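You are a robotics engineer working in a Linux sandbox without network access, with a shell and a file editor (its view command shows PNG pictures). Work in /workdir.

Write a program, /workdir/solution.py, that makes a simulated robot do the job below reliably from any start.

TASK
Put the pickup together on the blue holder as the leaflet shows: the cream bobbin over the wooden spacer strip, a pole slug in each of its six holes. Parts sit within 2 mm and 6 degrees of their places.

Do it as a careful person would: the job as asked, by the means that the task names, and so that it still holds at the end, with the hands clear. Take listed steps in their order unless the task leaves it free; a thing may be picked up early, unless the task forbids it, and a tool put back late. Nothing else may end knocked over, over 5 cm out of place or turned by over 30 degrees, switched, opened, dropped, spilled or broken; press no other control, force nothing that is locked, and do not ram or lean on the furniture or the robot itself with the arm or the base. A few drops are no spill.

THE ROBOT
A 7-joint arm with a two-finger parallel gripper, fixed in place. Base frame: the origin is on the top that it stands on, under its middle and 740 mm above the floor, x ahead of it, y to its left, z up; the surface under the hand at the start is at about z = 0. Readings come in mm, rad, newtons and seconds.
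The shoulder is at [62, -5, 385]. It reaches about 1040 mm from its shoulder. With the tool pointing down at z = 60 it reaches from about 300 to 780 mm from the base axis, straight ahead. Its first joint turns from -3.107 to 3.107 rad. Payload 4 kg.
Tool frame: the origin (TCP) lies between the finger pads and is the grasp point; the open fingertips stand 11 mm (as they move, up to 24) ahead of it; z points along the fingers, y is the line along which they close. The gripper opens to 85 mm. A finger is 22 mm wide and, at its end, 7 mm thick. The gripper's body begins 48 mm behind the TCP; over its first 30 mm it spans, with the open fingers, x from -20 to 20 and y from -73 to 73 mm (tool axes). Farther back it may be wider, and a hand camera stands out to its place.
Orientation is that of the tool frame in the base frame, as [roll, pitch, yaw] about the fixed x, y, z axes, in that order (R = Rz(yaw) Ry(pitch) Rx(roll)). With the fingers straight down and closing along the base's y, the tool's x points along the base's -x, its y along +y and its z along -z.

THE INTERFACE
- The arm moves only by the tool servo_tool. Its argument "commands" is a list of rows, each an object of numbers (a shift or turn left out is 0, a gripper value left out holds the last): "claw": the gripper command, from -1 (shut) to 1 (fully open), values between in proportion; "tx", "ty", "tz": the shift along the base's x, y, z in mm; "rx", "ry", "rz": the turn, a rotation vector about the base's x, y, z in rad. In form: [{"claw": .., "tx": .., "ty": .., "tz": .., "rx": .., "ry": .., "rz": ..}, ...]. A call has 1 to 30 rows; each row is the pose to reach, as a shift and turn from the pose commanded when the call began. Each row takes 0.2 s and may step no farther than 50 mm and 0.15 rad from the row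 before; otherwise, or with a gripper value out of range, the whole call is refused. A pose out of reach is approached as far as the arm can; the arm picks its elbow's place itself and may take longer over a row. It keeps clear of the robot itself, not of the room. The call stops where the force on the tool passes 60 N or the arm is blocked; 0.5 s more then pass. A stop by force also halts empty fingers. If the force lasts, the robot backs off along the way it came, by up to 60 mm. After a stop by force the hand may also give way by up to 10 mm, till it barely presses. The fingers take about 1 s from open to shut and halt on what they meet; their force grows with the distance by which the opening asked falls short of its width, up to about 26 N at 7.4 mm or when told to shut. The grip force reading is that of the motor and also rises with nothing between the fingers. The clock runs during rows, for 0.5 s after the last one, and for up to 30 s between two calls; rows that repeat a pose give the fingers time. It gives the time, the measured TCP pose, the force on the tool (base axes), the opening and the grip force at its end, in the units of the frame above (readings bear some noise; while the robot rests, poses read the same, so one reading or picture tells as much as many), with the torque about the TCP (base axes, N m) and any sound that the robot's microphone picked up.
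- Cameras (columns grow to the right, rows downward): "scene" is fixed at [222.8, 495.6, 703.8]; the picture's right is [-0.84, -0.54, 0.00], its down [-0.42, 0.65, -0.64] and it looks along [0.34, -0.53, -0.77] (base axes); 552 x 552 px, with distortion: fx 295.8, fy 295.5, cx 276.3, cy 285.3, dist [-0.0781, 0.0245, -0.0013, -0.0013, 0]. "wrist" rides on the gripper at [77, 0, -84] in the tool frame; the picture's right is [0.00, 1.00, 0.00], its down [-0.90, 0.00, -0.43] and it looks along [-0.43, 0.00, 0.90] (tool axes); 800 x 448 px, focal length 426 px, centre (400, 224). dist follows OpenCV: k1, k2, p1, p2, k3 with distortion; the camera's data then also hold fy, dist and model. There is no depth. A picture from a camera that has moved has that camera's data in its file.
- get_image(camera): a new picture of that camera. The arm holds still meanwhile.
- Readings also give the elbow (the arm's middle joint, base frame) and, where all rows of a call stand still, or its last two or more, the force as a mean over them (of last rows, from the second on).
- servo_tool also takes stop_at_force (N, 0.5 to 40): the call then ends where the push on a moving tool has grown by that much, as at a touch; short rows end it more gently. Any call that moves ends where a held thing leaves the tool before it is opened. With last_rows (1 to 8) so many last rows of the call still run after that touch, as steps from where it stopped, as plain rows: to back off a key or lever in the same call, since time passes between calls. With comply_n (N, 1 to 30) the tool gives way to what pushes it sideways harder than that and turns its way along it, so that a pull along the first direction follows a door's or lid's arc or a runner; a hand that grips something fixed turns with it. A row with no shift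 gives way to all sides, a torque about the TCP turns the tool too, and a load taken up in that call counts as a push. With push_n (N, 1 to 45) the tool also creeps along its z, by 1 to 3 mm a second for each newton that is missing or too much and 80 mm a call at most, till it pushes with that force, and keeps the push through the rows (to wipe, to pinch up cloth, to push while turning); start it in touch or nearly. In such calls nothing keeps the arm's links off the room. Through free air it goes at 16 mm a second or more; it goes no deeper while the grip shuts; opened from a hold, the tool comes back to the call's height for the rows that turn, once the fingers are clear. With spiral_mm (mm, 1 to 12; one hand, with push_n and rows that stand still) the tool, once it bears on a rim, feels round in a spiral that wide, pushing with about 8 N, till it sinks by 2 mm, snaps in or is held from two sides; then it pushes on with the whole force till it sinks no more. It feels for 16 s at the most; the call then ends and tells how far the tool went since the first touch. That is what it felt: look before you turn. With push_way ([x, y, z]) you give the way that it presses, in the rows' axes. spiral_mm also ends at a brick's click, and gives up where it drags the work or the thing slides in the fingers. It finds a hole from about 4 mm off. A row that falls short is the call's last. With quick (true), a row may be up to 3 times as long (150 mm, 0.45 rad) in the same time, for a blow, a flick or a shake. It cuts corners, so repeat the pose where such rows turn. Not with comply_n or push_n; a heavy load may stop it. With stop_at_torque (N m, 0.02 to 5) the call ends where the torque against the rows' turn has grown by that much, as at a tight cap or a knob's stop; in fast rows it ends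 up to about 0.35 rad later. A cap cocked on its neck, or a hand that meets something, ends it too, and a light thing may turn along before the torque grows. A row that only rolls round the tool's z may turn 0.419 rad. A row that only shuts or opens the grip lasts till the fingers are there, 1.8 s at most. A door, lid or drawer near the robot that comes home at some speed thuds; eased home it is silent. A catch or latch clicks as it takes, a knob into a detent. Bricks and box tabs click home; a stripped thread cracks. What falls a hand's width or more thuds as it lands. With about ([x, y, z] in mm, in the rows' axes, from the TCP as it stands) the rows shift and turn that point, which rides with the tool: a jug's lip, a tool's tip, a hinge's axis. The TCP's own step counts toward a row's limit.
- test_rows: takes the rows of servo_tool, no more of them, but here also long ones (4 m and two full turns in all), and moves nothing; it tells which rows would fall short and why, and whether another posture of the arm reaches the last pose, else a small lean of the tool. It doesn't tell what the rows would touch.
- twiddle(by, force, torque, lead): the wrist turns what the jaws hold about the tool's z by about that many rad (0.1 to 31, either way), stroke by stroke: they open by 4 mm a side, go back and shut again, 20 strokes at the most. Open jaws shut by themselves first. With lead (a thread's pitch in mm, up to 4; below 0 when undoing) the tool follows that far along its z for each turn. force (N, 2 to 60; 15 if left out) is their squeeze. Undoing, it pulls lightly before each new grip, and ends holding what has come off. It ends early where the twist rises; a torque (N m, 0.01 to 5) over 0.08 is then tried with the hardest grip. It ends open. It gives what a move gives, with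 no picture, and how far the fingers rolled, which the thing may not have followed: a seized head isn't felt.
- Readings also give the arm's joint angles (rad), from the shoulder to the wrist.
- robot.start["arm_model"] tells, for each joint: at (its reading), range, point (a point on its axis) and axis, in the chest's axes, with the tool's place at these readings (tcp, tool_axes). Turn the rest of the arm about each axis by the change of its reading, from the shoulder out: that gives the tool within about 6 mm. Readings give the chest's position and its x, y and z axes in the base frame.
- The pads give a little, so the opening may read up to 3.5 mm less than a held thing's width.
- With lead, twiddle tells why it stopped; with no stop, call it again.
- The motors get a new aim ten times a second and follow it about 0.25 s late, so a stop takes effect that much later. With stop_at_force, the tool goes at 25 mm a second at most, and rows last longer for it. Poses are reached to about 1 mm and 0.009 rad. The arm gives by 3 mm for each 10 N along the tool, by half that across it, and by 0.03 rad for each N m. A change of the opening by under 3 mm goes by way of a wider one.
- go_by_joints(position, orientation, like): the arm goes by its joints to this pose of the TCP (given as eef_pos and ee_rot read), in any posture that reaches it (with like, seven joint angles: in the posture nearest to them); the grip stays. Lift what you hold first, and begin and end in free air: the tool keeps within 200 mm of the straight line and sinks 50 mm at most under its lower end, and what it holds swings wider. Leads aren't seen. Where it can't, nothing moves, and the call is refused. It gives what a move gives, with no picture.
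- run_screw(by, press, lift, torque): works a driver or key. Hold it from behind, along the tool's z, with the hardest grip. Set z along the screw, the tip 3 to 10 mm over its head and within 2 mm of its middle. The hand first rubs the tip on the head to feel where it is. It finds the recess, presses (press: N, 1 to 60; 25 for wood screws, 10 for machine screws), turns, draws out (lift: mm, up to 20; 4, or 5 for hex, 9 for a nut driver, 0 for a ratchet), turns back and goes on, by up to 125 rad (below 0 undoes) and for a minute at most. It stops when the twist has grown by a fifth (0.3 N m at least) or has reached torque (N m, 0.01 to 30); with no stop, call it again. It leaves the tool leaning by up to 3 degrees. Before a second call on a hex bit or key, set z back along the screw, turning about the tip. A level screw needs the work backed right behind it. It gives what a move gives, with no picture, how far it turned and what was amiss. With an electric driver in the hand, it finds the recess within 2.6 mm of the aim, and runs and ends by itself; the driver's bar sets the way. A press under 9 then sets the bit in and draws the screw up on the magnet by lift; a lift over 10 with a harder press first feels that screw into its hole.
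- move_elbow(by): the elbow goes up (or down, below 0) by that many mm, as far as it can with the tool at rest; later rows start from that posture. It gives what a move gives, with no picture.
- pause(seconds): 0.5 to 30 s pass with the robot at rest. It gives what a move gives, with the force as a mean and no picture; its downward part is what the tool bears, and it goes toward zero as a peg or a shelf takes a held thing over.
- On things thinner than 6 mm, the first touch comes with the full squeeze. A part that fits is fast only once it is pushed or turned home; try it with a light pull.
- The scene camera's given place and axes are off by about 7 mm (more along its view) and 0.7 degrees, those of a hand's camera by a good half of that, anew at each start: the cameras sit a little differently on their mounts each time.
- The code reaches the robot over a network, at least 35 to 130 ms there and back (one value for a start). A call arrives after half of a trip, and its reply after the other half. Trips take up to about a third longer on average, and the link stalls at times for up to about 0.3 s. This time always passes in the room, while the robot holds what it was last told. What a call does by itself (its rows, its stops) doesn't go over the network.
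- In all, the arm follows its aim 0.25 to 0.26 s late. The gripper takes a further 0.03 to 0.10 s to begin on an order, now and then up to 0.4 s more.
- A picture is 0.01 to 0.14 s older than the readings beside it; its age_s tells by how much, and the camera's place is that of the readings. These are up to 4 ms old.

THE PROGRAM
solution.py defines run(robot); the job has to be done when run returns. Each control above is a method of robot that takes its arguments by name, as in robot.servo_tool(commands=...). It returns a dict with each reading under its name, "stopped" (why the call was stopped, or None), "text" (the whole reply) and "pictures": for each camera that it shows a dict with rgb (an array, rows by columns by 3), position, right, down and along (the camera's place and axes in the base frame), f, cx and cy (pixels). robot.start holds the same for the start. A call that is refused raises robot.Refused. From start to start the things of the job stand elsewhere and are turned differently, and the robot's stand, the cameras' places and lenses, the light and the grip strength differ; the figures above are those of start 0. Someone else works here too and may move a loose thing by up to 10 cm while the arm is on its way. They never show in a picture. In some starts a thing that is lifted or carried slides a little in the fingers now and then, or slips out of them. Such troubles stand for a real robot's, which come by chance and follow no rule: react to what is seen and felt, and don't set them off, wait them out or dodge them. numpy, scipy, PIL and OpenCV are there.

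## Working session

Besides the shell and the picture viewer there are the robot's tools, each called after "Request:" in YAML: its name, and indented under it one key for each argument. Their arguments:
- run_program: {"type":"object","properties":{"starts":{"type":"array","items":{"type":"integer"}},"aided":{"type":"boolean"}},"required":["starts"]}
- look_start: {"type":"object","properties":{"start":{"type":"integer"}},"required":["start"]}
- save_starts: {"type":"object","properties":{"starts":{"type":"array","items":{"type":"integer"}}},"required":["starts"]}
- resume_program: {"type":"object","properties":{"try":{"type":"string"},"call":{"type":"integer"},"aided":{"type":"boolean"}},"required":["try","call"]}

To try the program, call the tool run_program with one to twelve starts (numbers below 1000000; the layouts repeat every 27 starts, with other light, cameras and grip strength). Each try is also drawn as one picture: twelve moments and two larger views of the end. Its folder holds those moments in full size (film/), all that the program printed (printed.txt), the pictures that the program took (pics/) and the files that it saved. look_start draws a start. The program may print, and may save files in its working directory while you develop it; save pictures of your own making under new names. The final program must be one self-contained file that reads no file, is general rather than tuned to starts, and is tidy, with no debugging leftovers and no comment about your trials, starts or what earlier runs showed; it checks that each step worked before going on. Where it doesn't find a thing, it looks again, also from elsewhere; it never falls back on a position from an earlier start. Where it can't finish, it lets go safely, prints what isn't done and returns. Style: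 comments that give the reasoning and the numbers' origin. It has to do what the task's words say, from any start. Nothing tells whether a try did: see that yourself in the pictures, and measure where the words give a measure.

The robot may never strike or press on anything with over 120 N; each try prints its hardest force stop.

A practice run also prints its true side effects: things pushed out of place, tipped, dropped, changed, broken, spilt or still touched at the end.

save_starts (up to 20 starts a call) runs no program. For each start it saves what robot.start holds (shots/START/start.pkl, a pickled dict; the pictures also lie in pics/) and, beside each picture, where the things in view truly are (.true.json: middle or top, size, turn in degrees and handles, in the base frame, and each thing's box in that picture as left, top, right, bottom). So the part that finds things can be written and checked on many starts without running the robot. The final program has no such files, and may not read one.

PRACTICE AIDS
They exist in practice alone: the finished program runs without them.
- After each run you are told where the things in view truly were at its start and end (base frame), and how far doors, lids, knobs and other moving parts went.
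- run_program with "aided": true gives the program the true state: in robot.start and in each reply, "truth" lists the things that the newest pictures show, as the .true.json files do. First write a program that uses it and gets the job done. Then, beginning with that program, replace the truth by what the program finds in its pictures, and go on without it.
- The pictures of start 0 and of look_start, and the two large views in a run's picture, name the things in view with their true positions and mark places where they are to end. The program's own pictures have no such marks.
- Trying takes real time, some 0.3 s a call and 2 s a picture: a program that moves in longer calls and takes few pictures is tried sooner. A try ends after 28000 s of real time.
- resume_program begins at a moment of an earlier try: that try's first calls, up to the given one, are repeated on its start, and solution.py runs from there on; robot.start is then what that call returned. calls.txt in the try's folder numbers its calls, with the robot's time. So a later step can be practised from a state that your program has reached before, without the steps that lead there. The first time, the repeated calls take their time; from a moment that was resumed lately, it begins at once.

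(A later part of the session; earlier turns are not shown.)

```bash
cd /workdir; cat src/a_geom.py src/b_shape.py src/c_view.py src/d_fit.py
```

```text
from functools import cached_property

import cv2
import numpy as np
from scipy import ndimage
from scipy.spatial.transform import Rotation

UP = np.array([0.0, 0.0, 1.0])


# ---------------------------------------------------------------------------------------------
# Poses are 4 x 4 matrices in mm.
# ---------------------------------------------------------------------------------------------

def pose(place=(0, 0, 0), turn=None):
    T = np.eye(4)
    T[:3, 3] = place
    if turn is not None:
        T[:3, :3] = turn
    return T


def rot(vector):
    return Rotation.from_rotvec(np.asarray(vector, float)).as_matrix()


def rotvec(R):
    return Rotation.from_matrix(R[:3, :3]).as_rotvec()


def rot_x(angle):
    return rot([angle, 0, 0])


def rot_y(angle):
    return rot([0, angle, 0])


def rot_z(angle):
    return rot([0, 0, angle])


def inv(T):
    return pose(-T[:3, :3].T @ T[:3, 3], T[:3, :3].T)


def apply(T, points):
    return np.asarray(points, float) @ T[:3, :3].T + T[:3, 3]


def nudge(T, step):
    """T shifted by step[:3] and turned by step[3:], both in its own axes."""
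    return T @ pose(step[:3], rot(step[3:]))


def offset(A, B):
    """The step for which nudge(A, step) is B."""
    D = inv(A) @ B
    return np.r_[D[:3, 3], rotvec(D)]


def unit(v):
    v = np.asarray(v, float)
    return v / (np.linalg.norm(v, axis=-1, keepdims=True) + 1e-12)


def wrap(angle):
    return (angle + np.pi) % (2 * np.pi) - np.pi


def swing(a, b):
    """The least turn that takes the direction a to the direction b."""
    axis = np.cross(a, b)
    return rot(unit(axis) * np.arctan2(np.linalg.norm(axis), np.dot(a, b)))


def heading(T):
    return np.arctan2(T[1, 0], T[0, 0])


def lean(T):
    """Angle between a thing's own z and the vertical."""
    return np.arccos(np.clip(T[2, 2], -1, 1))


# ---------------------------------------------------------------------------------------------
# Shapes: wire models whose edges are matched with the edges in the pictures.
# ---------------------------------------------------------------------------------------------

class Shape:
    """A thing made of upright prisms. It knows its edges and what its solids hide."""

    PLANES = 14  # every solid is kept as this many half spaces, so that all are tested at once

    def __init__(self, spacing=2.0):
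        self.spacing = spacing
        self.edges = np.zeros((0, 14))  # point, tangent, both faces' normals, weight, wall height
        self.rounds = []                # upright round walls, whose outline depends on the view
        self.solids = np.zeros((0, self.PLANES, 4))
        self.prisms = []                # the corners of each solid

    def _edge(self, points, tangents, normal_a, normal_b, weight, height):
        columns = np.broadcast_arrays(points, tangents, normal_a, normal_b)
        rows = np.c_[np.hstack(columns), np.tile([weight, height], (len(points), 1))]
        self.edges = np.vstack([self.edges, rows])

    def _line(self, a, b, normal_a, normal_b, weight, height):
        a, b = np.asarray(a, float), np.asarray(b, float)
        count = int(np.linalg.norm(b - a) / self.spacing + 0.73)
        if count and weight:
            share = (np.arange(count)[:, None] + 0.5) / count
            self._edge(a + share * (b - a), unit(b - a), np.asarray(normal_a, float),
                       np.asarray(normal_b, float), weight, height)

    def _arc(self, x, y, z, radius, start, span, face, weight, height):
        count = max(10, int(radius * span / self.spacing + 0.73))
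        angle = start + span * (np.arange(count) + 0.5) / count
        out = np.c_[np.cos(angle), np.sin(angle), 0 * angle]
        if weight:
            self._edge([x, y, z] + radius * out, np.cross(UP, out), face * UP,
                       out if height else face * UP, weight, height)

    def prism(self, outline, z0, z1):
        """A solid without edges; outline: the corners of a convex polygon, anticlockwise."""
        outline = np.asarray(outline, float)
        normals = unit((np.roll(outline, -1, 0) - outline) @ [[0, -1], [1, 0]])
        planes = np.c_[normals, np.zeros(len(normals)), (normals * outline).sum(1)]
        planes = np.vstack([planes, [0, 0, -1, -z0]] + [[0, 0, 1, z1]] * self.PLANES)
        self.solids = np.concatenate([self.solids, planes[None, :self.PLANES]])
        self.prisms.append(np.array([(x, y, z) for z in (z0, z1) for x, y in outline]))
        return self

    @cached_property
    def skin(self):
        """Points about 1 mm apart along the edges of the solids."""
        lines = []
        for corners in self.prisms:
            low, high = np.split(corners, 2)
            for a, b in zip(np.vstack([low, high, low]),
                            np.vstack([np.roll(low, 1, 0), np.roll(high, 1, 0), high])):
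                lines.append(np.linspace(a, b, int(np.linalg.norm(b - a)) + 1, endpoint=False))
        return np.vstack(lines)

    def box(self, xs, ys, zs, top=1.0, foot=1.0):
        (x0, x1), (y0, y1), (z0, z1) = sorted(xs), sorted(ys), zs
        outline = [(x0, y0), (x1, y0), (x1, y1), (x0, y1)]
        walls = [(0, -1, 0), (1, 0, 0), (0, 1, 0), (-1, 0, 0)]
        for k in range(4):
            a, b = outline[k], outline[(k + 1) % 4]
            self._line((*a, z1), (*b, z1), UP, walls[k], top, z1 - z0)
            self._line((*a, z0), (*b, z0), -UP, walls[k], foot, z1 - z0)
            self._line((*a, z0), (*a, z1), walls[k - 1], walls[k], foot, z1 - z0)
        self.prism(outline, z0, z1)
        return self

    def stadium(self, half, radius, zs, top=1.0, foot=1.0, wall=0.0):
        """A bar with half round ends, whose middles lie at x = +-half."""
        for z, face, weight in ((zs[1], 1, top), (zs[0], -1, foot)):
            for s in (1, -1):
                self._line((-half, s * radius, z), (half, s * radius, z), face * UP, (0, s, 0),
                           weight, zs[1] - zs[0])
                self._arc(s * half, 0, z, radius, -s * np.pi / 2, np.pi, face, weight,
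                          zs[1] - zs[0])
        if wall:
            self.rounds += [(s * half, 0, radius, *zs, s, wall) for s in (1, -1)]
        angle = np.linspace(-np.pi / 2, np.pi / 2, 6)
        end = np.c_[half + radius * np.cos(angle), radius * np.sin(angle)]
        self.prism(np.vstack([end, -end]), *zs)
        return self

    def peg(self, x, y, radius, zs, wall=1.0):
        self.rounds.append((x, y, radius, *zs, 0, wall))
        angle = np.arange(8) * np.pi / 4
        self.prism(np.c_[x + radius * np.cos(angle), y + radius * np.sin(angle)], *zs)
        return self

    def ring(self, x, y, z, radius, face=1, weight=1.0, height=0.0):
        """A circle on a face that looks up (1) or down (-1): a hole's rim, or a peg's so high."""
        self._arc(x, y, z, radius, 0, 2 * np.pi, face, weight, height)
        return self

    def outline(self, eye, blur):
        """Points, tangents and weights of the edges that an eye (given in own axes) sees.

        An edge inside the outline is left out where its wall looks narrower than the blur (mm):
        the search would take the wall's other edge for it.
        """
        points, tangents, normal_a, normal_b, weight, height = np.split(
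            self.edges, [3, 6, 9, 12, 13], axis=1)
        to_eye = unit(eye - points)
        facing = np.c_[(normal_a * to_eye).sum(1), (normal_b * to_eye).sum(1)]
        inner = (facing.min(1) > 0) & (height[:, 0] > 0)
        seen = (facing.max(1) > 0) & ~(inner & (height[:, 0] * facing[:, 1] < blur))
        rows = [np.c_[points, tangents, weight][seen]]
        for x, y, radius, z0, z1, end, weight in self.rounds:
            far = np.hypot(eye[0] - x, eye[1] - y)
            if far < 1.5 * radius:
                continue
            count = max(2, int((z1 - z0) / min(self.spacing, 1.5) + 0.73))
            z = z0 + (z1 - z0) * (np.arange(count) + 0.5) / count
            for s in (1, -1):
                angle = np.arctan2(eye[1] - y, eye[0] - x) + s * np.arccos(radius / far)
                if end * np.cos(angle) >= 0:
                    row = np.tile([x + radius * np.cos(angle), y + radius * np.sin(angle), 0,
                                   0, 0, 1, weight], (count, 1))
                    row[:, 2] = z
                    rows.append(row)
        rows = np.vstack(rows)
        rows = rows[~self.hides(rows[:, :3], eye)]
        return rows[:, :3], rows[:, 3:6], rows[:, 6]

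    def hides(self, points, eye, grow=-0.1):
        """Whether a solid, grown by so much, lies between each point and the eye (own axes)."""
        normals, limits = self.solids[..., :3], self.solids[..., 3] + grow
        room = limits - np.tensordot(points, normals, (1, 2))
        rate = room - (limits - normals @ eye)
        with np.errstate(divide="ignore", invalid="ignore"):
            at = room / rate
        enters = np.where(rate < 0, at, 0).max(2).clip(0)
        leaves = np.where(rate > 0, at, np.where((rate == 0) & (room < 0), -1, 1)).min(2)
        return (enters < leaves.clip(None, 1)).any(1)

    def distance(self, points):
        """About how far the points (own axes) lie outside the solids; below 0 inside."""
        beyond = np.tensordot(points, self.solids[..., :3], (1, 2)) - self.solids[..., 3]
        return beyond.max(2).min(1)


# ---------------------------------------------------------------------------------------------
# Pictures of the hand camera, and the fit of a shape's pose to their edges.
# ---------------------------------------------------------------------------------------------

class View:
    """A picture of the hand camera. Its place is the given one times the mount's error."""

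    def __init__(self, picture, hand):
        self.rgb = np.ascontiguousarray(picture["rgb"], np.uint8)
        axes = np.array([picture["right"], picture["down"], picture["along"]], float).T
        self.given = pose(picture["position"], Rotation.from_matrix(axes).as_matrix())
        self.f = picture["f"]
        self.centre = np.array([picture["cx"], picture["cy"]], float) - 0.5
        self.size = np.array(self.rgb.shape[1::-1])
        self.hand = hand
        self.width = hand.width
        self.fingers = gripper_shape(hand.width)
        self.bare = None

    @cached_property
    def image(self):
        return cv2.GaussianBlur(self.rgb.astype(np.float32) / 255, (0, 0), 0.6)

    @cached_property
    def unhidden(self):
        """1 where the fingers leave the picture free."""
        mask = np.ones(self.rgb.shape[:2], np.float32)
        for corners in self.fingers.prisms:
            hull = cv2.convexHull(self.project(apply(self.tool, corners))[0].astype(np.int32))
            cv2.polylines(cv2.fillConvexPoly(mask, hull, 0), [hull], True, 0, 9)
        return mask

    @property
    def tool(self):
        """The tool's pose; steadier than the pose among the readings."""
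        return self.given @ inv(CAMERA)

    @property
    def camera(self):
        return self.given @ self.hand.mount_error

    @property
    def eye(self):
        return self.camera[:3, 3]

    def project(self, points):
        """Pixels and depths of points of the base frame."""
        local = apply(inv(self.camera), points)
        depth = np.maximum(local[..., 2], 1e-3)
        return self.centre + self.f * local[..., :2] / depth[..., None], depth

    def inside(self, pixels, margin=2):
        return ((pixels > margin) & (pixels < self.size - 1 - margin)).all(-1)

    def shows(self, points):
        """Pixels of points, and whether each is in the picture and clear of the fingers."""
        pixels, depth = self.project(points)
        shown = self.inside(pixels) & (depth > 30)
        shown[shown] = sample(self.unhidden, pixels[shown]) > 0.5
        return pixels, shown

    def rays(self, pixels):
        local = np.c_[(np.atleast_2d(pixels) - self.centre) / self.f,
                      np.ones(len(np.atleast_2d(pixels)))]
        return unit(local @ self.camera[:3, :3].T)


def sample(image, pixels):
    """Bilinear values of an image at pixels of any array shape."""
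    flat = pixels.reshape(-1, 2).astype(np.float32)
    count = len(flat)
    flat = np.vstack([flat, np.zeros((-count % 1024, 2), np.float32)]).reshape(-1, 1024, 2)
    if not count:
        return np.zeros(pixels.shape[:-1] + image.shape[2:], image.dtype)
    values = cv2.remap(image, flat, None, cv2.INTER_LINEAR, borderMode=cv2.BORDER_REPLICATE)
    return values.reshape(-1, *image.shape[2:])[:count].reshape(pixels.shape[:-1] + image.shape[2:])


def edges_in_view(view, shape, T, others=(), reach=1.5):
    """The shape's visible edge points: own and camera coordinates, pixels, normals, weights."""
    camera = view.camera
    to_camera = inv(camera) @ T
    points, tangents, weights = shape.outline(inv(to_camera)[:3, 3],
                                              (reach + 3) * abs(to_camera[2, 3]) / view.f)
    local = apply(to_camera, points)
    depth = np.maximum(local[:, 2:], 1.0)
    pixels = view.centre + view.f * local[:, :2] / depth
    along = tangents @ to_camera[:3, :3].T
    along = along[:, :2] - local[:, :2] / depth * along[:, 2:]
    # An edge that points at the camera is only a dot.
    keep = view.inside(pixels, 3) & (local[:, 2] > 30) & (np.linalg.norm(along, axis=1) > 0.2)
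    for other, place in (*others, (view.fingers, view.tool)):
        keep[keep] = ~other.hides(apply(inv(place) @ T, points[keep]),
                                  apply(inv(place), camera[:3, 3]))
    normals = unit(along) @ [[0, 1], [-1, 0]]
    return points[keep], local[keep], pixels[keep], normals[keep], weights[keep]


def find_edges(view, pixels, normals, reach):
    """Looks along each normal for the colour step that is strong and near.

    Gives its distance in pixels and a weight from 0 (none) to 1 (a clear step).
    """
    steps = np.arange(-np.ceil(reach) - 1.5, np.ceil(reach) + 1.51, 0.5)
    line = pixels[:, None] + steps[:, None] * normals[:, None]
    aside = 0.8 * (normals @ [[0, 1], [-1, 0]])[:, None]
    colours = sum(sample(view.image, line + k * aside) for k in (-1, 0, 1)) / 3
    slope = np.linalg.norm(colours[:, 2:] - colours[:, :-2], axis=2)
    left, middle, right = slope[:, :-2], slope[:, 1:-1], slope[:, 2:]
    # Steps count in proportion to the light there; wood grain stays under about 0.04 a pixel.
    contrast = middle / (colours[:, 2:-2].mean(2) + 0.2)
    clear = contrast ** 2 / (contrast ** 2 + 0.1 ** 2)
    merit = np.sqrt(clear * np.minimum(contrast, 0.5)) * np.exp(-(steps[2:-2] / reach) ** 2)
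    merit[(middle < left) | (middle <= right)] = 0
    row, best = np.arange(len(pixels)), merit.argmax(1)
    left, middle, right = left[row, best], middle[row, best], right[row, best]
    fine = 0.25 * (right - left) / np.maximum(2 * middle - left - right, 1e-6)
    found = merit[row, best] > 0
    return np.where(found, steps[2:-2][best] + fine, 0), clear[row, best] * found


def edge_terms(view, shape, T, reach, others=()):
    """Misses (pixels), weights and their derivatives by a nudge of the thing and of the mount."""
    points, local, pixels, normals, weights = edges_in_view(view, shape, T, others, reach)
    miss, clear = find_edges(view, pixels, normals, reach)
    by_local = np.c_[normals, -(normals * local[:, :2]).sum(1) / local[:, 2]]
    by_local *= view.f / local[:, 2:]
    by_own = by_local @ (inv(view.camera) @ T)[:3, :3]
    return (miss, weights, clear, np.c_[by_own, np.cross(points, by_own)],
            -np.c_[by_local, np.cross(local, by_local)])


def fit(shape, T, views, reaches=(6, 4, 3, 2, 1.5, 1.5), others=(), prior=None, spread=None):
    """Moves the pose T till the shape's edges lie on those of the pictures.

    reaches: how far (pixels) edges are looked for, round by round. prior and spread: a pose
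    that is expected, and how far (mm and rad, own axes) the thing may be from it.
    """
    prior = T if prior is None else prior
    # Misses of neighbouring edge points go together, so that each counts as 1 pixel of error.
    pull = np.diag(1 / np.square(np.r_[10, 10, 10, 0.5, 0.5, 0.5] if spread is None else spread))
    for reach in reaches:
        normal, right = pull.copy(), pull @ offset(T, prior)
        for view in views:
            miss, weights, clear, by_thing, _ = edge_terms(view, shape, T, reach, others)
            weights = weights * clear / (1 + (miss / (0.35 * reach)) ** 2)
            normal += by_thing.T @ (by_thing * weights[:, None])
            right += by_thing.T @ (weights * miss)
        T = nudge(T, np.linalg.solve(normal, right))
    return T


def match(shape, T, views, others=(), least=12):
    """The share of the shape's edges, 0 to 1, that the pictures show where they should be."""
    found = total = 0.0
    for view in views:
        _, _, pixels, normals, weights = edges_in_view(view, shape, T, others)
        miss, clear = find_edges(view, pixels, normals, 1.5)
        found += (weights * clear * np.exp(-(miss / 1.0) ** 2)).sum()
        total += weights.sum()
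    return found / max(total, least)


def calibrate(hand, shape, T, views, reaches, spread):
    """Fits the camera's mount error together with the pose of a thing that stands still.

    The pictures have to come from several sides, since only a turn of the hand tells the two
    apart. The mount is off by about 4 mm and 0.007 rad.
    """
    prior = T
    pull = np.diag(1 / np.square(np.r_[spread, 4, 4, 4, 0.007, 0.007, 0.007]))
    for reach in reaches:
        normal = pull.copy()
        right = pull @ np.r_[offset(T, prior), offset(hand.mount_error, np.eye(4))]
        for view in views:
            miss, weights, clear, by_thing, by_mount = edge_terms(view, shape, T, reach)
            weights = weights * clear / (1 + (miss / (0.35 * reach)) ** 2)
            both = np.c_[by_thing, by_mount]
            normal += both.T @ (both * weights[:, None])
            right += both.T @ (weights * miss)
        step = np.linalg.solve(normal, right)
        T, hand.mount_error = nudge(T, step[:6]), nudge(hand.mount_error, step[6:])
    return T
```

```bash
cd /workdir; cat src/e_hand.py src/f_parts.py src/g_bench.py
```

```text
# ---------------------------------------------------------------------------------------------
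# The arm and its hand.
# ---------------------------------------------------------------------------------------------

# The hand camera's nominal place in the tool frame, as the pictures' data give it.
CAMERA = pose([76.85, 0, -85.3], rot_y(np.radians(-25.5)) @ rot_z(np.pi / 2))
# From arm_model: shoulder, lengths of upper arm and forearm, wrist joint to TCP.
SHOULDER = np.array([60.0, 0.0, 385.0])
UPPER_ARM, FOREARM, WRIST = 421.0, 314.0, 309.5
POINT_DOWN = np.diag([-1.0, 1.0, -1.0])
OPEN = 85.0


def tip_ahead(width):
    """How far the fingertips stand ahead of the TCP at an opening (felt on a flat top)."""
    return float(np.interp(width, [0, 8, 21, 32, 42, 53, 64, 75, 85],
                           [24.2, 24.4, 24.2, 23.6, 22.5, 20.7, 18.1, 14.8, 11.0]))


def gripper_shape(width):
    """Pads, fingers and links in the tool frame, outlined from the hand camera's pictures."""
    shape, tip, inner = Shape(), tip_ahead(width), width / 2
    for s in (1, -1):
        shape.box((-11.3, 11.3), (s * (inner - 0.4), s * (inner + 7.5)), (tip - 38, tip + 0.4))
        shape.box((-11, 11), (s * (inner + 7), s * (inner + 14)), (tip - 20, tip - 6), 0, 0)
        shape.box((-13, 13), (s * (inner + 2), s * (inner + 20)), (tip - 48, tip - 18), 0, 0)
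        shape.box((-20, 20), (s * (inner + 1), s * 75), (tip - 75, tip - 40), 0, 0)
    return shape


def tool_turn(yaw, tilt=(0.0, 0.0)):
    """The tool turned by yaw about the vertical, then tilted by a level rotation vector."""
    return rot([*tilt, 0]) @ rot_z(yaw) @ POINT_DOWN


def yaw_and_tilt(T):
    tilt = swing(-UP, T[:3, 2])
    return heading(tilt.T @ T[:3, :3] @ POINT_DOWN), rotvec(tilt)[:2]


def wrist_of(T):
    return T[:3, 3] - WRIST * T[:3, 2] - SHOULDER


def bearing(T):
    """The direction from the shoulder to the wrist, seen from above."""
    wrist = wrist_of(T)
    return np.arctan2(wrist[1], wrist[0])


def spin_of(T):
    """About the last joint's angle: 0 with the camera away from the robot, +-pi toward it."""
    return wrap(yaw_and_tilt(T)[0] - bearing(T) + np.pi)


def reachable(T, spare=12.0):
    """Whether the arm gets there with so many mm of its length to spare."""
    wrist = wrist_of(T)
    far = np.linalg.norm(wrist)
    if not 250 + spare < far < UPPER_ARM + FOREARM - spare:
        return False
    bend = np.arccos((far ** 2 + FOREARM ** 2 - UPPER_ARM ** 2) / (2 * far * FOREARM))
    forearm = rot(unit(np.cross(UP, wrist)) * bend) @ wrist / far
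    return forearm @ T[:3, 2] > np.cos(1.95)   # the sixth joint ends at 2.04 rad


def way(A, B, pace=40.0, laps=0):
    """Poses from A to B, one for each row, eased in and out; laps are full turns on top."""
    (yaw, tilt_a), (_, tilt_b) = yaw_and_tilt(A), yaw_and_tilt(B)
    turn = wrap(spin_of(B) - spin_of(A)) + wrap(bearing(B) - bearing(A)) + 2 * np.pi * laps
    shift = B[:3, 3] - A[:3, 3]
    # A row may turn by 0.15 rad; easing makes the middle rows a fifth longer.
    angle = np.hypot(turn, np.linalg.norm(tilt_b - tilt_a))
    count = int(np.ceil(max(np.linalg.norm(shift) / pace, angle / 0.115, 1e-6)))
    share = np.arange(1, count + 1) / count
    share -= 0.2 * np.sin(2 * np.pi * share) / (2 * np.pi)
    return [pose(A[:3, 3] + s * shift, tool_turn(yaw + s * turn, tilt_a + s * (tilt_b - tilt_a)))
            for s in share]


def shifted(T, shift):
    return pose(T[:3, 3] + shift, T[:3, :3])


class Hand:
    """Moves the tool to poses of the base frame and keeps the newest readings."""

    def __init__(self, robot):
        self.robot = robot
        self.mount_error = np.eye(4)
        self.read(robot.start)

    def read(self, reply):
        self.pose = pose(reply["eef_pos"], Rotation.from_euler("xyz", reply["ee_rot"]).as_matrix())
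        self.joints = np.array(reply["joint angles"], float)
        self.width = reply["width"]
        self.stopped = reply["stopped"]
        self.reply = reply

    def look(self):
        view = View(self.robot.get_image(camera="wrist")["pictures"]["wrist"], self)
        self.pose = view.tool
        return view

    def spin_at(self, T):
        """About the last joint's angle at T, if it turns the short way from here."""
        return self.joints[6] + wrap(spin_of(T) - spin_of(self.pose))

    def rows(self, poses):
        steps = [np.r_[T[:3, 3] - self.pose[:3, 3], rotvec(T[:3, :3] @ self.pose[:3, :3].T)]
                 for T in poses]
        return [dict(zip(("tx", "ty", "tz", "rx", "ry", "rz"), map(float, step)))
                for step in steps]

    def can_go(self, *poses):
        return "would fall short" not in self.robot.test_rows(commands=self.rows(poses))

    def follow(self, poses):
        """Through free air along the poses. Tells whether the tool got to the last one."""
        # Rows are turns from the call's start, so that one call has to stay under half a turn.
        for part in np.array_split(np.arange(len(poses)), -(-len(poses) // 21)):
            ahead = way(self.pose, poses[part[0]])[:8] + [poses[k] for k in part[1:]]
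            self.read(self.robot.servo_tool(commands=self.rows(ahead)))
            miss = offset(self.pose, ahead[-1])
            if self.stopped or np.linalg.norm(miss[:3]) > 5 or np.linalg.norm(miss[3:]) > 0.03:
                return False
        return True

    def go(self, T, pace=40.0):
        return self.follow(way(self.pose, T, pace))

    def feel(self, shift, step=1.0, force=2.5):
        """Moves by a shift in short rows till the tool touches something; tells whether it did.

        A plain call lands with a fresh error of about 0.5 mm, a complying one with half that.
        """
        count = max(1, int(round(np.linalg.norm(shift) / step)))
        for part in np.array_split(np.arange(count), -(-count // 30)):
            poses = [shifted(self.pose, np.multiply(shift, (k + 1) / count))
                     for k in range(len(part))]
            self.read(self.robot.servo_tool(commands=self.rows(poses), stop_at_force=force,
                                            comply_n=15))
            if self.stopped:
                return True
        return False

    def feel_round(self, radius):
        """Lets what is held find its hole in a spiral, from where it bears on the rim."""
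        try:
            self.read(self.robot.servo_tool(commands=[{}] * 4, push_n=6, spiral_mm=radius,
                                            push_way=[0, 0, -1]))
        except self.robot.Refused as refusal:
            print(refusal)  # DEV
            return False
        return True

    def grip(self, width):
        claw = float(np.clip(width / (OPEN / 2) - 1, -1, 1))
        self.read(self.robot.servo_tool(commands=[{"claw": claw}]))

    def untwist(self):
        """Takes the arm by its joints to a posture like the one it began in; the tool stays."""
        like = np.array(self.robot.start["joint angles"], float)
        like[0] += bearing(self.pose) - np.arctan2(*self.robot.start["eef_pos"][1::-1])
        like[6] = spin_of(self.pose)
        try:
            self.read(self.robot.go_by_joints(
                position=self.pose[:3, 3].tolist(), like=like.tolist(),
                orientation=Rotation.from_matrix(self.pose[:3, :3]).as_euler("xyz").tolist()))
        except self.robot.Refused:
            pass


# ---------------------------------------------------------------------------------------------
# The parts. All sizes were measured with the hand camera, by fitting these models to close
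# pictures from several sides. Each part's origin is the middle of its underside, x its long way.
# ---------------------------------------------------------------------------------------------

BOARD_TOP = 8.7
HOLDER_TOP = 16.0
PIN_X, PIN_Y = 31.0, 9.6                  # the baseplate's four brass pins
PLATE_TOP = 10.0
HOLE_XS = 10.0 * (np.arange(6) - 2.5)     # a bobbin's poles
SLUG_RADIUS, SLUG_LENGTH = 2.4, 14.0


def holder_shape():
    # Its edges are bevelled, so that they show 0.3 mm inside the 112 x 60 mm block.
    shape = Shape(3.0).box((-55.7, 55.7), (-29.7, 29.7), (0, HOLDER_TOP), foot=0.5)
    for s in (1, -1):
        shape.peg(s * 41, 0, 1.9, (HOLDER_TOP, HOLDER_TOP + 5))
    return shape


def board_shape():
    """What is fixed round the holder, in its frame: board, brown rack and four wooden rests."""
    shape = Shape(6.0).box((-210, 210), (-90, 90), (-BOARD_TOP, 0), 0.3, 0)
    shape.box((85, 195), (-73, 3), (0, 4))
    for x in (-163, -117):
        for y in (64, 22):
            shape.box((x - 3, x + 3), (y - 11, y + 11), (0, 8), 0.3, 0)
    return shape


def baseplate_shape():
    """The dark keeper bar lies on its -y side."""
    shape = Shape().box((-35.1, 35.1), (-18.9, 18.9), (PLATE_TOP - 1.5, PLATE_TOP))
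    shape.box((-34.9, 34.9), (-12.7, -6.6), (PLATE_TOP, PLATE_TOP + 3.9))
    for s in (1, -1):
        shape.box((s * 35, s * 47.4), (-6.9, 6.9), (0, 1.9))
        shape.box((s * 33.5, s * 35), (-6.9, 6.9), (0, PLATE_TOP - 1.5), 0, 0)
        shape.ring(s * 41, 0, 1.9, 2.6)
        shape.box((s * 29, s * 32.5), (-4.9, 4.9), (PLATE_TOP, PLATE_TOP + 3), 0.6, 0.2)
        shape.peg(s * PIN_X, PIN_Y, 1.3, (PLATE_TOP, 21))
        shape.peg(s * PIN_X, -PIN_Y, 1.3, (PLATE_TOP + 3.9, 21))
    return shape


def spacer_shape():
    shape = Shape().box((-35, 35), (-3.1, 3.1), (0, 4))
    for s in (1, -1):
        shape.ring(s * PIN_X, 0, 4, 1.87).ring(s * PIN_X, 0, 0, 1.87, -1)
    return shape


def magnet_shape():
    return Shape().box((-27.95, 27.95), (-6, 6), (0, 3.9))


def bobbin_shape(screws):
    shape = Shape().stadium(26.65, 9.25, (11, 12)).stadium(26.65, 9.25, (0, 1), 0.5, 0.5)
    shape.stadium(26.65, 8.6, (1, 11), 0, 0, wall=1)
    for z, face in ((12, 1), (0, -1)):
        for x in (PIN_X, -PIN_X):
            shape.ring(x, 0, z, 1.75, face, 0.4 if screws else 1)
        for x in HOLE_XS:
            if not screws:
                shape.ring(x, 0, z, 2.6, face)
            elif face > 0:
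                shape.ring(x, 0, 13.4, 2.6).peg(x, 0, 2.4, (12, 13.3), wall=0)
    return shape


def slug_shape():
    shape = Shape(1.2).peg(0, 0, SLUG_RADIUS, (0.3, SLUG_LENGTH - 0.4))
    shape.ring(0, 0, SLUG_LENGTH - 0.3, 2.3, 1, height=SLUG_LENGTH)
    return shape.ring(0, 0, 0.3, 2.3, -1, height=SLUG_LENGTH)


class Kind:
    """What there is to know about a sort of part.

    tints: ranges of the colours it shows, as they differ from the wood's (see tints()).
    turns: the turns after which it is the same part. entry: how far it slides down into its
    seat. drop: from how high over its seat it may be let go, being guided the rest of the way.
    """

    def __init__(self, name, shape, size, tints, turns, entry, drop):
        self.name, self.shape, self.size, self.tints = name, shape, np.array(size), tints
        self.turns = [pose(self.middle - R @ self.middle, R) for R in turns]
        self.entry, self.drop = entry, drop

    @property
    def middle(self):
        return self.size[2] / 2 * UP


GREY = ((-0.3, -0.05), (-0.5, -0.09), (-1.2, 1))
DARK = ((-0.3, -0.03), (-0.5, -0.2), (-3, -0.5))
CREAM = ((-0.3, -0.06), (-0.3, -0.07), (0, 1))
RED_WOOD = ((0.3, 0.52), (-0.08, 0.15), (-1.1, -0.2))
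COPPER = ((0.3, 1.2), (0.1, 1), (-2, 0.2))
END_FOR_END = [np.eye(3), rot_z(np.pi)]
ANY_WAY = END_FOR_END + [rot_x(np.pi), rot_y(np.pi)]

HOLDER, BOARD = holder_shape(), board_shape()
BASEPLATE = Kind("baseplate", baseplate_shape(), (76, 38, 10), [GREY], [np.eye(3)], 6, 1.5)
SPACER = Kind("spacer strip", spacer_shape(), (70, 6.2, 4), [RED_WOOD], ANY_WAY, 12, 2)
MAGNET = Kind("magnet", magnet_shape(), (56, 12, 3.9), [DARK], ANY_WAY, 4, 4.2)
BLACK = Kind("black bobbin", bobbin_shape(True), (70, 18.5, 12), [DARK, COPPER], END_FOR_END, 8, 2)
WHITE = Kind("cream bobbin", bobbin_shape(False), (70, 18.5, 12), [CREAM, COPPER], ANY_WAY, 8, 6.5)
SLUG = Kind("pole slug", slug_shape(), (4.8, 4.8, SLUG_LENGTH), [GREY],
            [np.eye(3), rot_x(np.pi)], 12, 7)
HOLDER_KIND = Kind("holder", HOLDER, (112, 60, HOLDER_TOP), [], END_FOR_END, 0, 0)


# ---------------------------------------------------------------------------------------------
# The workplace, and moves that keep clear of it.
# ---------------------------------------------------------------------------------------------

# Spheres round the hand and the wrist, outlined from the scene camera: tool's x, y, z, radius.
BODY = np.array([(0, 50, -50, 26), (0, -50, -50, 26), (81, 0, -97, 28), (0, 0, -110, 45),
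                 (-50, 0, -105, 28), (56, 30, -150, 25), (56, -30, -150, 25), (0, 0, -180, 48),
                 (0, 0, -260, 50), (0, 0, -320, 55)], float)
STAND = Shape().box((-125, 125), (-115, 230), (0, 105))   # the plate that the arm stands on
# The leaflet leans back by 150 mm over its height. Before its foot is seen, it may be anywhere
# off the board's left end.
EASEL = Shape().prism([(-3, 0), (165, 0), (165, 270), (140, 270)], -450, 2)
ANY_EASEL = Shape().box((-720, -225), (-125, 125), (-10, 262))
CRUISE = 62.0   # over the tallest things about: the guitar (45 mm), the finished pickup (53 mm)
HIGH = 310.0    # over the easels, which are 265 mm tall


class Setback(Exception):
    """A step didn't work out."""


class Views:
    """The tool's turns and the places in the picture from which a view is chosen."""

    turns = np.repeat([0, 0.3, -0.3, 0.7, -0.7, 1.2, -1.2, 1.8, -1.8, 2.5, -2.5, np.pi], 33)
    tilts = np.tile([(0, 0)] + [(size * np.cos(k * np.pi / 4), size * np.sin(k * np.pi / 4))
                                for size in (0.12, 0.25, 0.38, 0.52) for k in range(8)], (12, 1))
    axes = np.array([tool_turn(turn, tilt) for turn, tilt in zip(turns, tilts)])
    # Pixels from the middle; the upper part of the picture is the one the fingers leave free.
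    pixels = np.array([(u, v) for u in range(-210, 211, 70) for v in (-100, -40, 20)])


class Bench:
    """What is known of the workplace, and the ways to move and look about in it."""

    def __init__(self, robot):
        self.hand = Hand(robot)
        self.holder = None
        self.tall = [(STAND, np.eye(4))]

    def fingertips(self, T, width=None):
        width = self.hand.width if width is None else width
        return apply(T, [(x, s * (width / 2 + 7), tip_ahead(width)) for x in (-11, 11)
                         for s in (1, -1)])

    def lowest(self, T):
        return min(self.fingertips(T)[:, 2].min(), (apply(T, BODY[:, :3])[:, 2] - BODY[:, 3]).min())

    def room(self, T, width=None):
        """The gap between the hand at T and the tall things."""
        points = np.vstack([apply(T, BODY[:, :3]), self.fingertips(T, width)])
        radii = np.r_[BODY[:, 3], np.full(4, 6)]
        return min((shape.distance(apply(inv(place), points)) - radii).min()
                   for shape, place in self.tall)

    def route(self, T, floor, laps):
        """The rows of the shortest way to T that crosses over the floor height, or None."""
        here = self.hand.pose
        least = min(12, self.room(here) - 1, self.room(T) - 1)
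        detours = [[]]
        if self.holder is not None:
            over = apply(self.holder, [40, 40, 130])
            detours += [[pose(over, end[:3, :3]) for end in (here, T)]]
        for height in (floor, floor + 60, HIGH):
            for detour in detours:
                stops = [shifted(stop, max(0, height - self.lowest(stop)) * UP)
                         for stop in (here, *detour, T)]
                stops, poses = [here, *stops, T], []
                for k, (A, B) in enumerate(zip(stops, stops[1:])):
                    turning = k == len(stops) // 2 - 1
                    if np.abs(A - B).max() > 0.01 or turning and laps:
                        poses += way(A, B, laps=laps * turning)
                if all(self.room(P) >= least and reachable(P, 1) for P in poses):
                    return poses
        return None

    def travel(self, T, floor=CRUISE):
        """Goes to T through free air, turning the way round that the last joint allows."""
        hand, limit = self.hand, np.pi + 0.2   # the elbow makes up for a little
        for attempt in range(4):
            spin = hand.spin_at(T)
            poses = self.route(T, floor, -int(np.sign(spin)) * (abs(spin) > limit))
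            if poses is None:
                raise Setback("there is no free way")
            if not poses or hand.follow(poses):
                return
            if hand.stopped:
                raise Setback(hand.stopped)
            if abs(hand.joints[6]) > 3 and limit > 3:
                limit = 3
            elif attempt < 2:
                self.untwist()
        raise Setback("the arm can't get there")

    def untwist(self):
        """The wrist swings wide as it flips back, so that this is done high over the holder."""
        place = self.hand.pose[:3, 3] if self.holder is None else self.holder[:3, 3]
        T = pose([*place[:2], HIGH + 50], tool_turn(yaw_and_tilt(self.hand.pose)[0]))
        poses = self.route(T, CRUISE, 0)
        if poses is not None and (not poses or self.hand.follow(poses)):
            self.hand.untwist()

    def look_at(self, point, far, sight, yaw=None, pixel=None, floor=CRUISE):
        """Takes a picture of a point, as nearly as may be along the wanted line of sight.

        yaw and pixel: the tool's yaw and the point's place in the picture, where they matter.
        """
        hand = self.hand
        firm = yaw is not None
        axes = rot_z(yaw if firm else yaw_and_tilt(hand.pose)[0]) @ Views.axes
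        rays = unit(np.c_[Views.pixels, np.full(len(Views.pixels), 426)])
        sights = np.einsum("aij,bj->abi", axes, rays @ CAMERA[:3, :3].T)
        aside = np.linalg.norm(Views.pixels - (pixel or (0, -40)), axis=1)
        cost = (3 * np.arccos(np.clip(sights @ unit(sight), -1, 1))
                + (np.abs(Views.turns) * (0.6 if firm else 0.25)
                   + 1.2 * np.linalg.norm(Views.tilts, axis=1))[:, None]
                + aside / (60 if pixel else 700))
        farther = np.array([0, 25, 60, 110])
        cost = cost[..., None] + farther / 90
        tried = 0
        for index in np.argsort(cost, axis=None)[:4000]:
            a, b, c = np.unravel_index(index, cost.shape)
            T = pose(point - sights[a, b] * (far + farther[c]) - axes[a] @ CAMERA[:3, 3], axes[a])
            if (abs(spin_of(T)) < 2.7 and self.lowest(T) > floor - 8 and reachable(T)
                    and self.room(T) > 15):
                try:
                    self.travel(T, min(floor, self.lowest(T)))
                    return hand.look()
                except Setback:
                    tried += 1
                    if tried == 3:
                        break
        return None

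    def yaw_for(self, point, spin):
        """The tool's yaw over a point, for an angle of the last joint."""
        return spin + np.arctan2(point[1], point[0] - SHOULDER[0]) - np.pi


def slanted(direction, angle):
    """A line of sight that leans from straight down toward a compass direction."""
    return np.array([np.sin(angle) * np.cos(direction), np.sin(angle) * np.sin(direction),
                     -np.cos(angle)])
```

```bash
cd /workdir; cat src/h_holder.py src/i_terrain.py
```

```text
# ---------------------------------------------------------------------------------------------
# Finding the holder, and calibrating the hand camera on it.
# ---------------------------------------------------------------------------------------------

def blobs(mask, least):
    """The pixels (column, row) of each connected patch of a mask that has at least so many."""
    labels, _ = ndimage.label(mask)
    for label, box in enumerate(ndimage.find_objects(labels), 1):
        rows, columns = np.nonzero(labels[box] == label)
        if len(rows) >= least:
            yield np.c_[columns + box[1].start, rows + box[0].start]


def on_level(eye, rays, z):
    """Where rays from an eye meet the height z."""
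    return eye + rays * ((z - eye[2]) / np.minimum(rays[..., 2:], -0.05))


def bluish(rgb):
    """Blue paint; unlike the teal guitar, it has less green than blue."""
    red, green, blue = np.moveaxis(cv2.blur(rgb.astype(np.float32), (3, 3)) + 5, 2, 0)
    return (blue > 1.12 * red) & (blue > 1.04 * green)


def frame_of(points):
    """Middle, length, width and direction of the least rectangle round points, from above."""
    middle, (a, b), angle = cv2.minAreaRect(points[:, :2].astype(np.float32))
    return np.array(middle), max(a, b), min(a, b), np.radians(angle + 90 * (b > a))


def blue_places(picture):
    """Where the scene camera shows blue on the bench, the likeliest for the holder first."""
    axes = np.array([picture["right"], picture["down"], picture["along"]], float)
    places = []
    for pixels in blobs(bluish(picture["rgb"]), 25):
        local = np.c_[(pixels - [picture["cx"], picture["cy"]]) / picture["f"],
                      np.ones(len(pixels))]
        points = on_level(np.array(picture["position"], float), unit(local @ axes), 20)
        middle, length, width, _ = frame_of(points)
        if 250 < np.linalg.norm(middle) < 850 and length < 200:
            places.append((abs(length - 112) + abs(width - 60), np.r_[middle, 20]))
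    return [place for _, place in sorted(places, key=lambda p: p[0])]


def holder_in(view):
    """The holder's pose if a picture shows it, with the brown rack on its +x side."""
    eye, best = view.camera[:3, 3], (0.3, None)
    for pixels in blobs(bluish(view.rgb), 600):
        middle, length, width, angle = frame_of(on_level(eye, view.rays(pixels), 20))
        if not (95 < length < 140 and 50 < width < 90):
            continue
        for turn in (angle, angle + np.pi):
            T = fit(HOLDER, pose([*middle, BOARD_TOP], rot_z(turn)), [view], (10, 8, 6, 4, 3, 2),
                    spread=[20, 20, 3, 0.005, 0.005, 0.2])
            rack, _ = view.project(apply(T, [(x, y, 4) for x in (95, 120, 160, 185)
                                             for y in (-65, -35, -5)]))
            board, _ = view.project(apply(T, [(-x, -y, 0) for x in (75, 95, 140, 185)
                                              for y in (-40, 0, 45)]))
            if min(view.inside(rack).sum(), view.inside(board).sum()) < 4:
                continue
            rack, board = (np.median(sample(view.image, p[view.inside(p)]), 0)
                           for p in (rack, board))
            # The rack is brown: much darker than the board, and unlike the fingers not grey.
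            if rack[1] < 0.75 * board[1] and rack[0] > 1.1 * rack[2]:
                best = max(best, (match(HOLDER, T, [view]), T), key=lambda b: b[0])
    return best[1]


def find_holder(bench, scene):
    """Looks from high up at whatever is blue, and then all round."""
    hand = bench.hand
    start = hand.pose[:3, 3] * [1, 1, 0]
    round_about = [start + rot_z(k * np.pi / 4) @ [230, 0, 0] for k in range(8)]
    ahead = [rot_z(angle) @ [550, 0, 0] for angle in (0, 0.5, -0.5, 1)]
    for place in blue_places(scene)[:4] + ahead + round_about:
        for spin in (1.5, 0.3):
            yaw = bench.yaw_for(place, spin * np.sign(hand.joints[6]))
            view = bench.look_at(place, 440, slanted(yaw, 0.15), yaw, (0, -40), HIGH)
            T = holder_in(view) if view else None
            if T is not None:
                return pose([*T[:2, 3], BOARD_TOP], rot_z(heading(T)))
    raise Setback("the blue holder was not found")


def calibrate_on_holder(bench, views, reaches):
    # The holder stands level, and its height is known from the touch.
    bench.holder = calibrate(bench.hand, HOLDER, bench.holder, views, reaches,
                             [20, 20, 0.02, 1e-4, 1e-4, 0.1])


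def measure_holder(bench):
    """Pictures from all round, near and far, tell the mount's error; a touch tells the height."""
    hand, side = bench.hand, np.sign(bench.hand.joints[6])
    top, views = apply(bench.holder, [0, 0, HOLDER_TOP]), []
    for spin, far, slant, pixel in ((2.3, 300, 0.1, (-210, -100)), (1.4, 185, 0.0, (140, -40)),
                                    (0.5, 200, 0.6, (-140, -40)), (-0.5, 300, 0.1, (210, -100)),
                                    (-1.4, 185, 0.0, (-140, -40)), (-2.3, 190, 0.55, (70, -40))):
        yaw = bench.yaw_for(top, side * spin)
        views += filter(None, [bench.look_at(top, far, slanted(yaw, slant), yaw, pixel)])
    calibrate_on_holder(bench, views, (24, 20, 16, 12, 8, 6, 4, 3, 2, 2))
    hand.grip(0)
    yaw = min((heading(bench.holder) + k * np.pi / 2 for k in range(4)),
              key=lambda y: abs(wrap(y - bench.yaw_for(top, -side * 1.7))))
    bench.travel(pose(apply(bench.holder, [0, 0, HOLDER_TOP + tip_ahead(0) + 8]), tool_turn(yaw)))
    if not hand.feel(-16 * UP):
        raise Setback("the holder's top was not felt")
    bench.holder[2, 3] = hand.look().tool[2, 3] - tip_ahead(0) - HOLDER_TOP
    hand.go(shifted(hand.pose, 40 * UP))
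    hand.grip(OPEN)
    calibrate_on_holder(bench, views, (4, 3, 2, 2, 1.5, 1.5))
    return views


def survey(bench, wide=False):
    """Pictures of the board and a hand's width round it, each place from several sides."""
    side, views = np.sign(bench.hand.joints[6]), []
    lanes = ((145, 1.7, 1), (35, 0, -1), (-75, -1.7, 1))
    xs = (-205, -110, -15, 80, 175, 270)
    if wide:
        lanes = ((240, 1.7, 1), (135, 0.6, -1), (30, -0.6, 1), (-75, -1.7, -1))
        xs = (-250, -160, -65, 30, 125, 220, 320)
    for y, spin, sense in lanes:
        for x in xs[::sense]:
            point = apply(bench.holder, [x, y, 0])
            yaw = bench.yaw_for(point, side * spin)
            views.append(bench.look_at(point, 245, slanted(yaw, 0.15), yaw, (0, -40)))
    return [view for view in views if view]


def look_round(bench, place, radius):
    """Pictures of a place and of what is within a radius of it and a little more."""
    start = yaw_and_tilt(bench.hand.pose)[0]
    views = [bench.look_at(place + rot_z(start + k * np.pi / 3) @ [radius, 0, 0], 240,
                           slanted(start, 0.15)) for k in range(6)]
    return [view for view in views if view]


# ---------------------------------------------------------------------------------------------
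# A height map of the bench, in the holder's frame, for the fingers to find their way down.
# ---------------------------------------------------------------------------------------------

FRONT_EDGE = -134.0   # of the bench, in the holder's y; beyond it the pictures show the floor


def tints(image):
    """Red over green, green over blue, and green, as logarithms: shade leaves the first two."""
    red, green, blue = np.moveaxis(np.log(image + 0.03), -1, 0)
    return np.stack([red - green, green - blue, green], -1)


def within(values, low, high, soft):
    """1 between low and high, falling to 0 at soft beyond them."""
    return np.clip(1 + np.minimum(values - low, high - values) / soft, 0, 1)


def gather(views, image_of, points):
    """Sums images of the views at points; gives the sums and how many views show each point."""
    total, seen = np.zeros((2, *points.shape[:-1]), np.float32)
    for view in views:
        pixels, shown = view.shows(points)
        if shown.any():
            total[shown] += sample(image_of(view), pixels[shown])
            seen += shown
    return total, seen


class Terrain:
    """Knows the board by its model, and other things by where no bare bench is to be seen."""

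    CORNER, SIZE = np.array([-340, -200]), (520, 760)   # cells of 1 mm: rows along y, columns x
    LEVELS = np.array([1.5, 4, 7, 10, 14, 18, 23, 30, 38, 46])

    def __init__(self, holder, views):
        self.holder = holder
        self.ground = np.zeros(self.SIZE, np.float32)
        for shape in (BOARD, HOLDER):
            self.stamp(self.ground, shape, holder)
        self.clutter = np.zeros(self.SIZE, np.float32)
        rows, columns = np.mgrid[:self.SIZE[0]:2, :self.SIZE[1]:2]
        self.grid = apply(holder, np.dstack([columns + self.CORNER[0], rows + self.CORNER[1],
                                             self.ground[::2, ::2] - holder[2, 3]]))
        self.on_bench = rows + self.CORNER[1] > FRONT_EDGE
        # Most of the board is bare, so that the median there is the tint of wood in this light.
        board = apply(holder, [(x, y, 0) for x in range(-200, 80, 10) for y in range(-85, 90, 10)])
        seen = [(view, view.project(board)[0]) for view in views]
        self.wood = np.median(np.vstack([tints(sample(view.image, pixels[view.inside(pixels)]))
                                         for view, pixels in seen]), 0)
        self.carve(views, holder[:3, 3], 600)

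    def cells(self, points):
        return apply(inv(self.holder), points)[..., :2] - self.CORNER

    def read(self, heights, points):
        return sample(heights, self.cells(points))

    def outline(self, points, grow=0.0):
        """The cells under the convex hull of points."""
        mask = np.zeros(self.SIZE, np.uint8)
        hull = cv2.convexHull(np.round(16 * self.cells(points)).astype(np.int32))
        cv2.fillConvexPoly(mask, hull, 1, shift=4)
        if grow:
            cv2.polylines(mask, [hull], True, 1, int(2 * grow), shift=4)
        return mask > 0

    def stamp(self, heights, shape, T):
        for corners in shape.prisms:
            corners = apply(T, corners)
            under = self.outline(corners)
            heights[under] = np.maximum(heights[under], corners[:, 2].max())

    def tinted(self, view):
        """The picture's tints, as they differ from the wood's."""
        return tints(cv2.GaussianBlur(view.image, (0, 0), 0.8)) - self.wood.astype(np.float32)

    def over_bench(self, view):
        """False for the pixels that look past the bench's front edge."""
        edge = apply(self.holder, [(x, FRONT_EDGE + 1, -BOARD_TOP) for x in (100, 0)])
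        normal = np.cross(*(edge - view.eye)) @ view.camera[:3, :3]
        rows, columns = np.ogrid[:view.size[1], :view.size[0]]
        return (normal[0] * (columns - view.centre[0]) + normal[1] * (rows - view.centre[1])
                + normal[2] * view.f > 0)

    def around(self, T, parts):
        """The things that may hide something at T."""
        return [(BOARD, self.holder), (HOLDER, self.holder)] + [
            part.solid for part in parts if np.linalg.norm(part.middle - T[:3, 3]) < 90]

    def bare(self, view):
        """For each pixel, from 0 to 1, how surely it shows wood, the flat mailer or the floor."""
        if view.bare is None:
            red, yellow, light = np.moveaxis(self.tinted(view), 2, 0)
            # Where the red channel is near its limit, it tells too little red.
            red = np.where(view.image[..., 0] > 0.9, np.maximum(red, 0), red)
            wood = (within(red, -0.04, 0.1, 0.03) * within(yellow, -0.06, 0.16, 0.04)
                    * within(light, -0.9, 1, 0.2))
            mailer = within(red, -0.7, -0.48, 0.06) * within(yellow, -0.06, 0.05, 0.03)
            view.bare = np.max([wood, mailer, ~self.over_bench(view)], 0).astype(np.float32)
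        return view.bare

    def carve(self, views, middle, radius):
        """A point in the air is free if some picture shows bare ground behind it.

        A thing stands on the ground, so that its height is that of the lowest free point.
        """
        # The rack and the holder are not of wood, and only parts lie on them.
        todo = ((np.linalg.norm(self.grid[..., :2] - middle[:2], axis=2) < radius)
                & (self.grid[..., 2] < self.holder[2, 3] + 1) & self.on_bench)
        heights = np.full(todo.shape, np.nan, np.float32)
        for level in self.LEVELS:
            air = self.grid[todo] + level * UP
            free, seen = gather(views, self.bare, air)
            free = free > np.minimum(1.2, 0.35 * seen)
            if level == self.LEVELS[0]:
                heights[todo] = np.where(free, 0, np.where(seen >= 2, air[:, 2], np.nan))
                todo[todo] = ~free & (seen >= 2)
            else:
                heights[todo] = air[:, 2]
                todo[todo] = ~free
        heights = np.where(np.isnan(heights), self.clutter[::2, ::2], heights)
        # Shiny things mirror the wood here and there, which leaves holes in them.
        self.clutter = ndimage.grey_closing(heights, 3).repeat(2, 0).repeat(2, 1)

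    def clear(self, part):
        """Forgets what was seen where a part lay."""
        self.clutter[self.outline(apply(part.pose, part.kind.shape.skin), 2.5)] = 0

    def easel(self):
        """The leaflet's easel as a shape and its pose, from its white foot; None if not seen."""
        # Parts that touch it are narrower than the opening.
        foot = ndimage.binary_opening(self.clutter[:, :135] > 0, np.ones((41, 21)))
        labels, _ = ndimage.label(foot)
        rows, columns = np.nonzero(labels == (labels[-self.CORNER[1], 15] or -1))
        if len(rows) < 2000:
            return None
        corner = self.CORNER + [columns.max(), rows.min()]
        return EASEL, self.holder @ pose([*corner, -BOARD_TOP], np.roll(np.eye(3), 1, 0))
```

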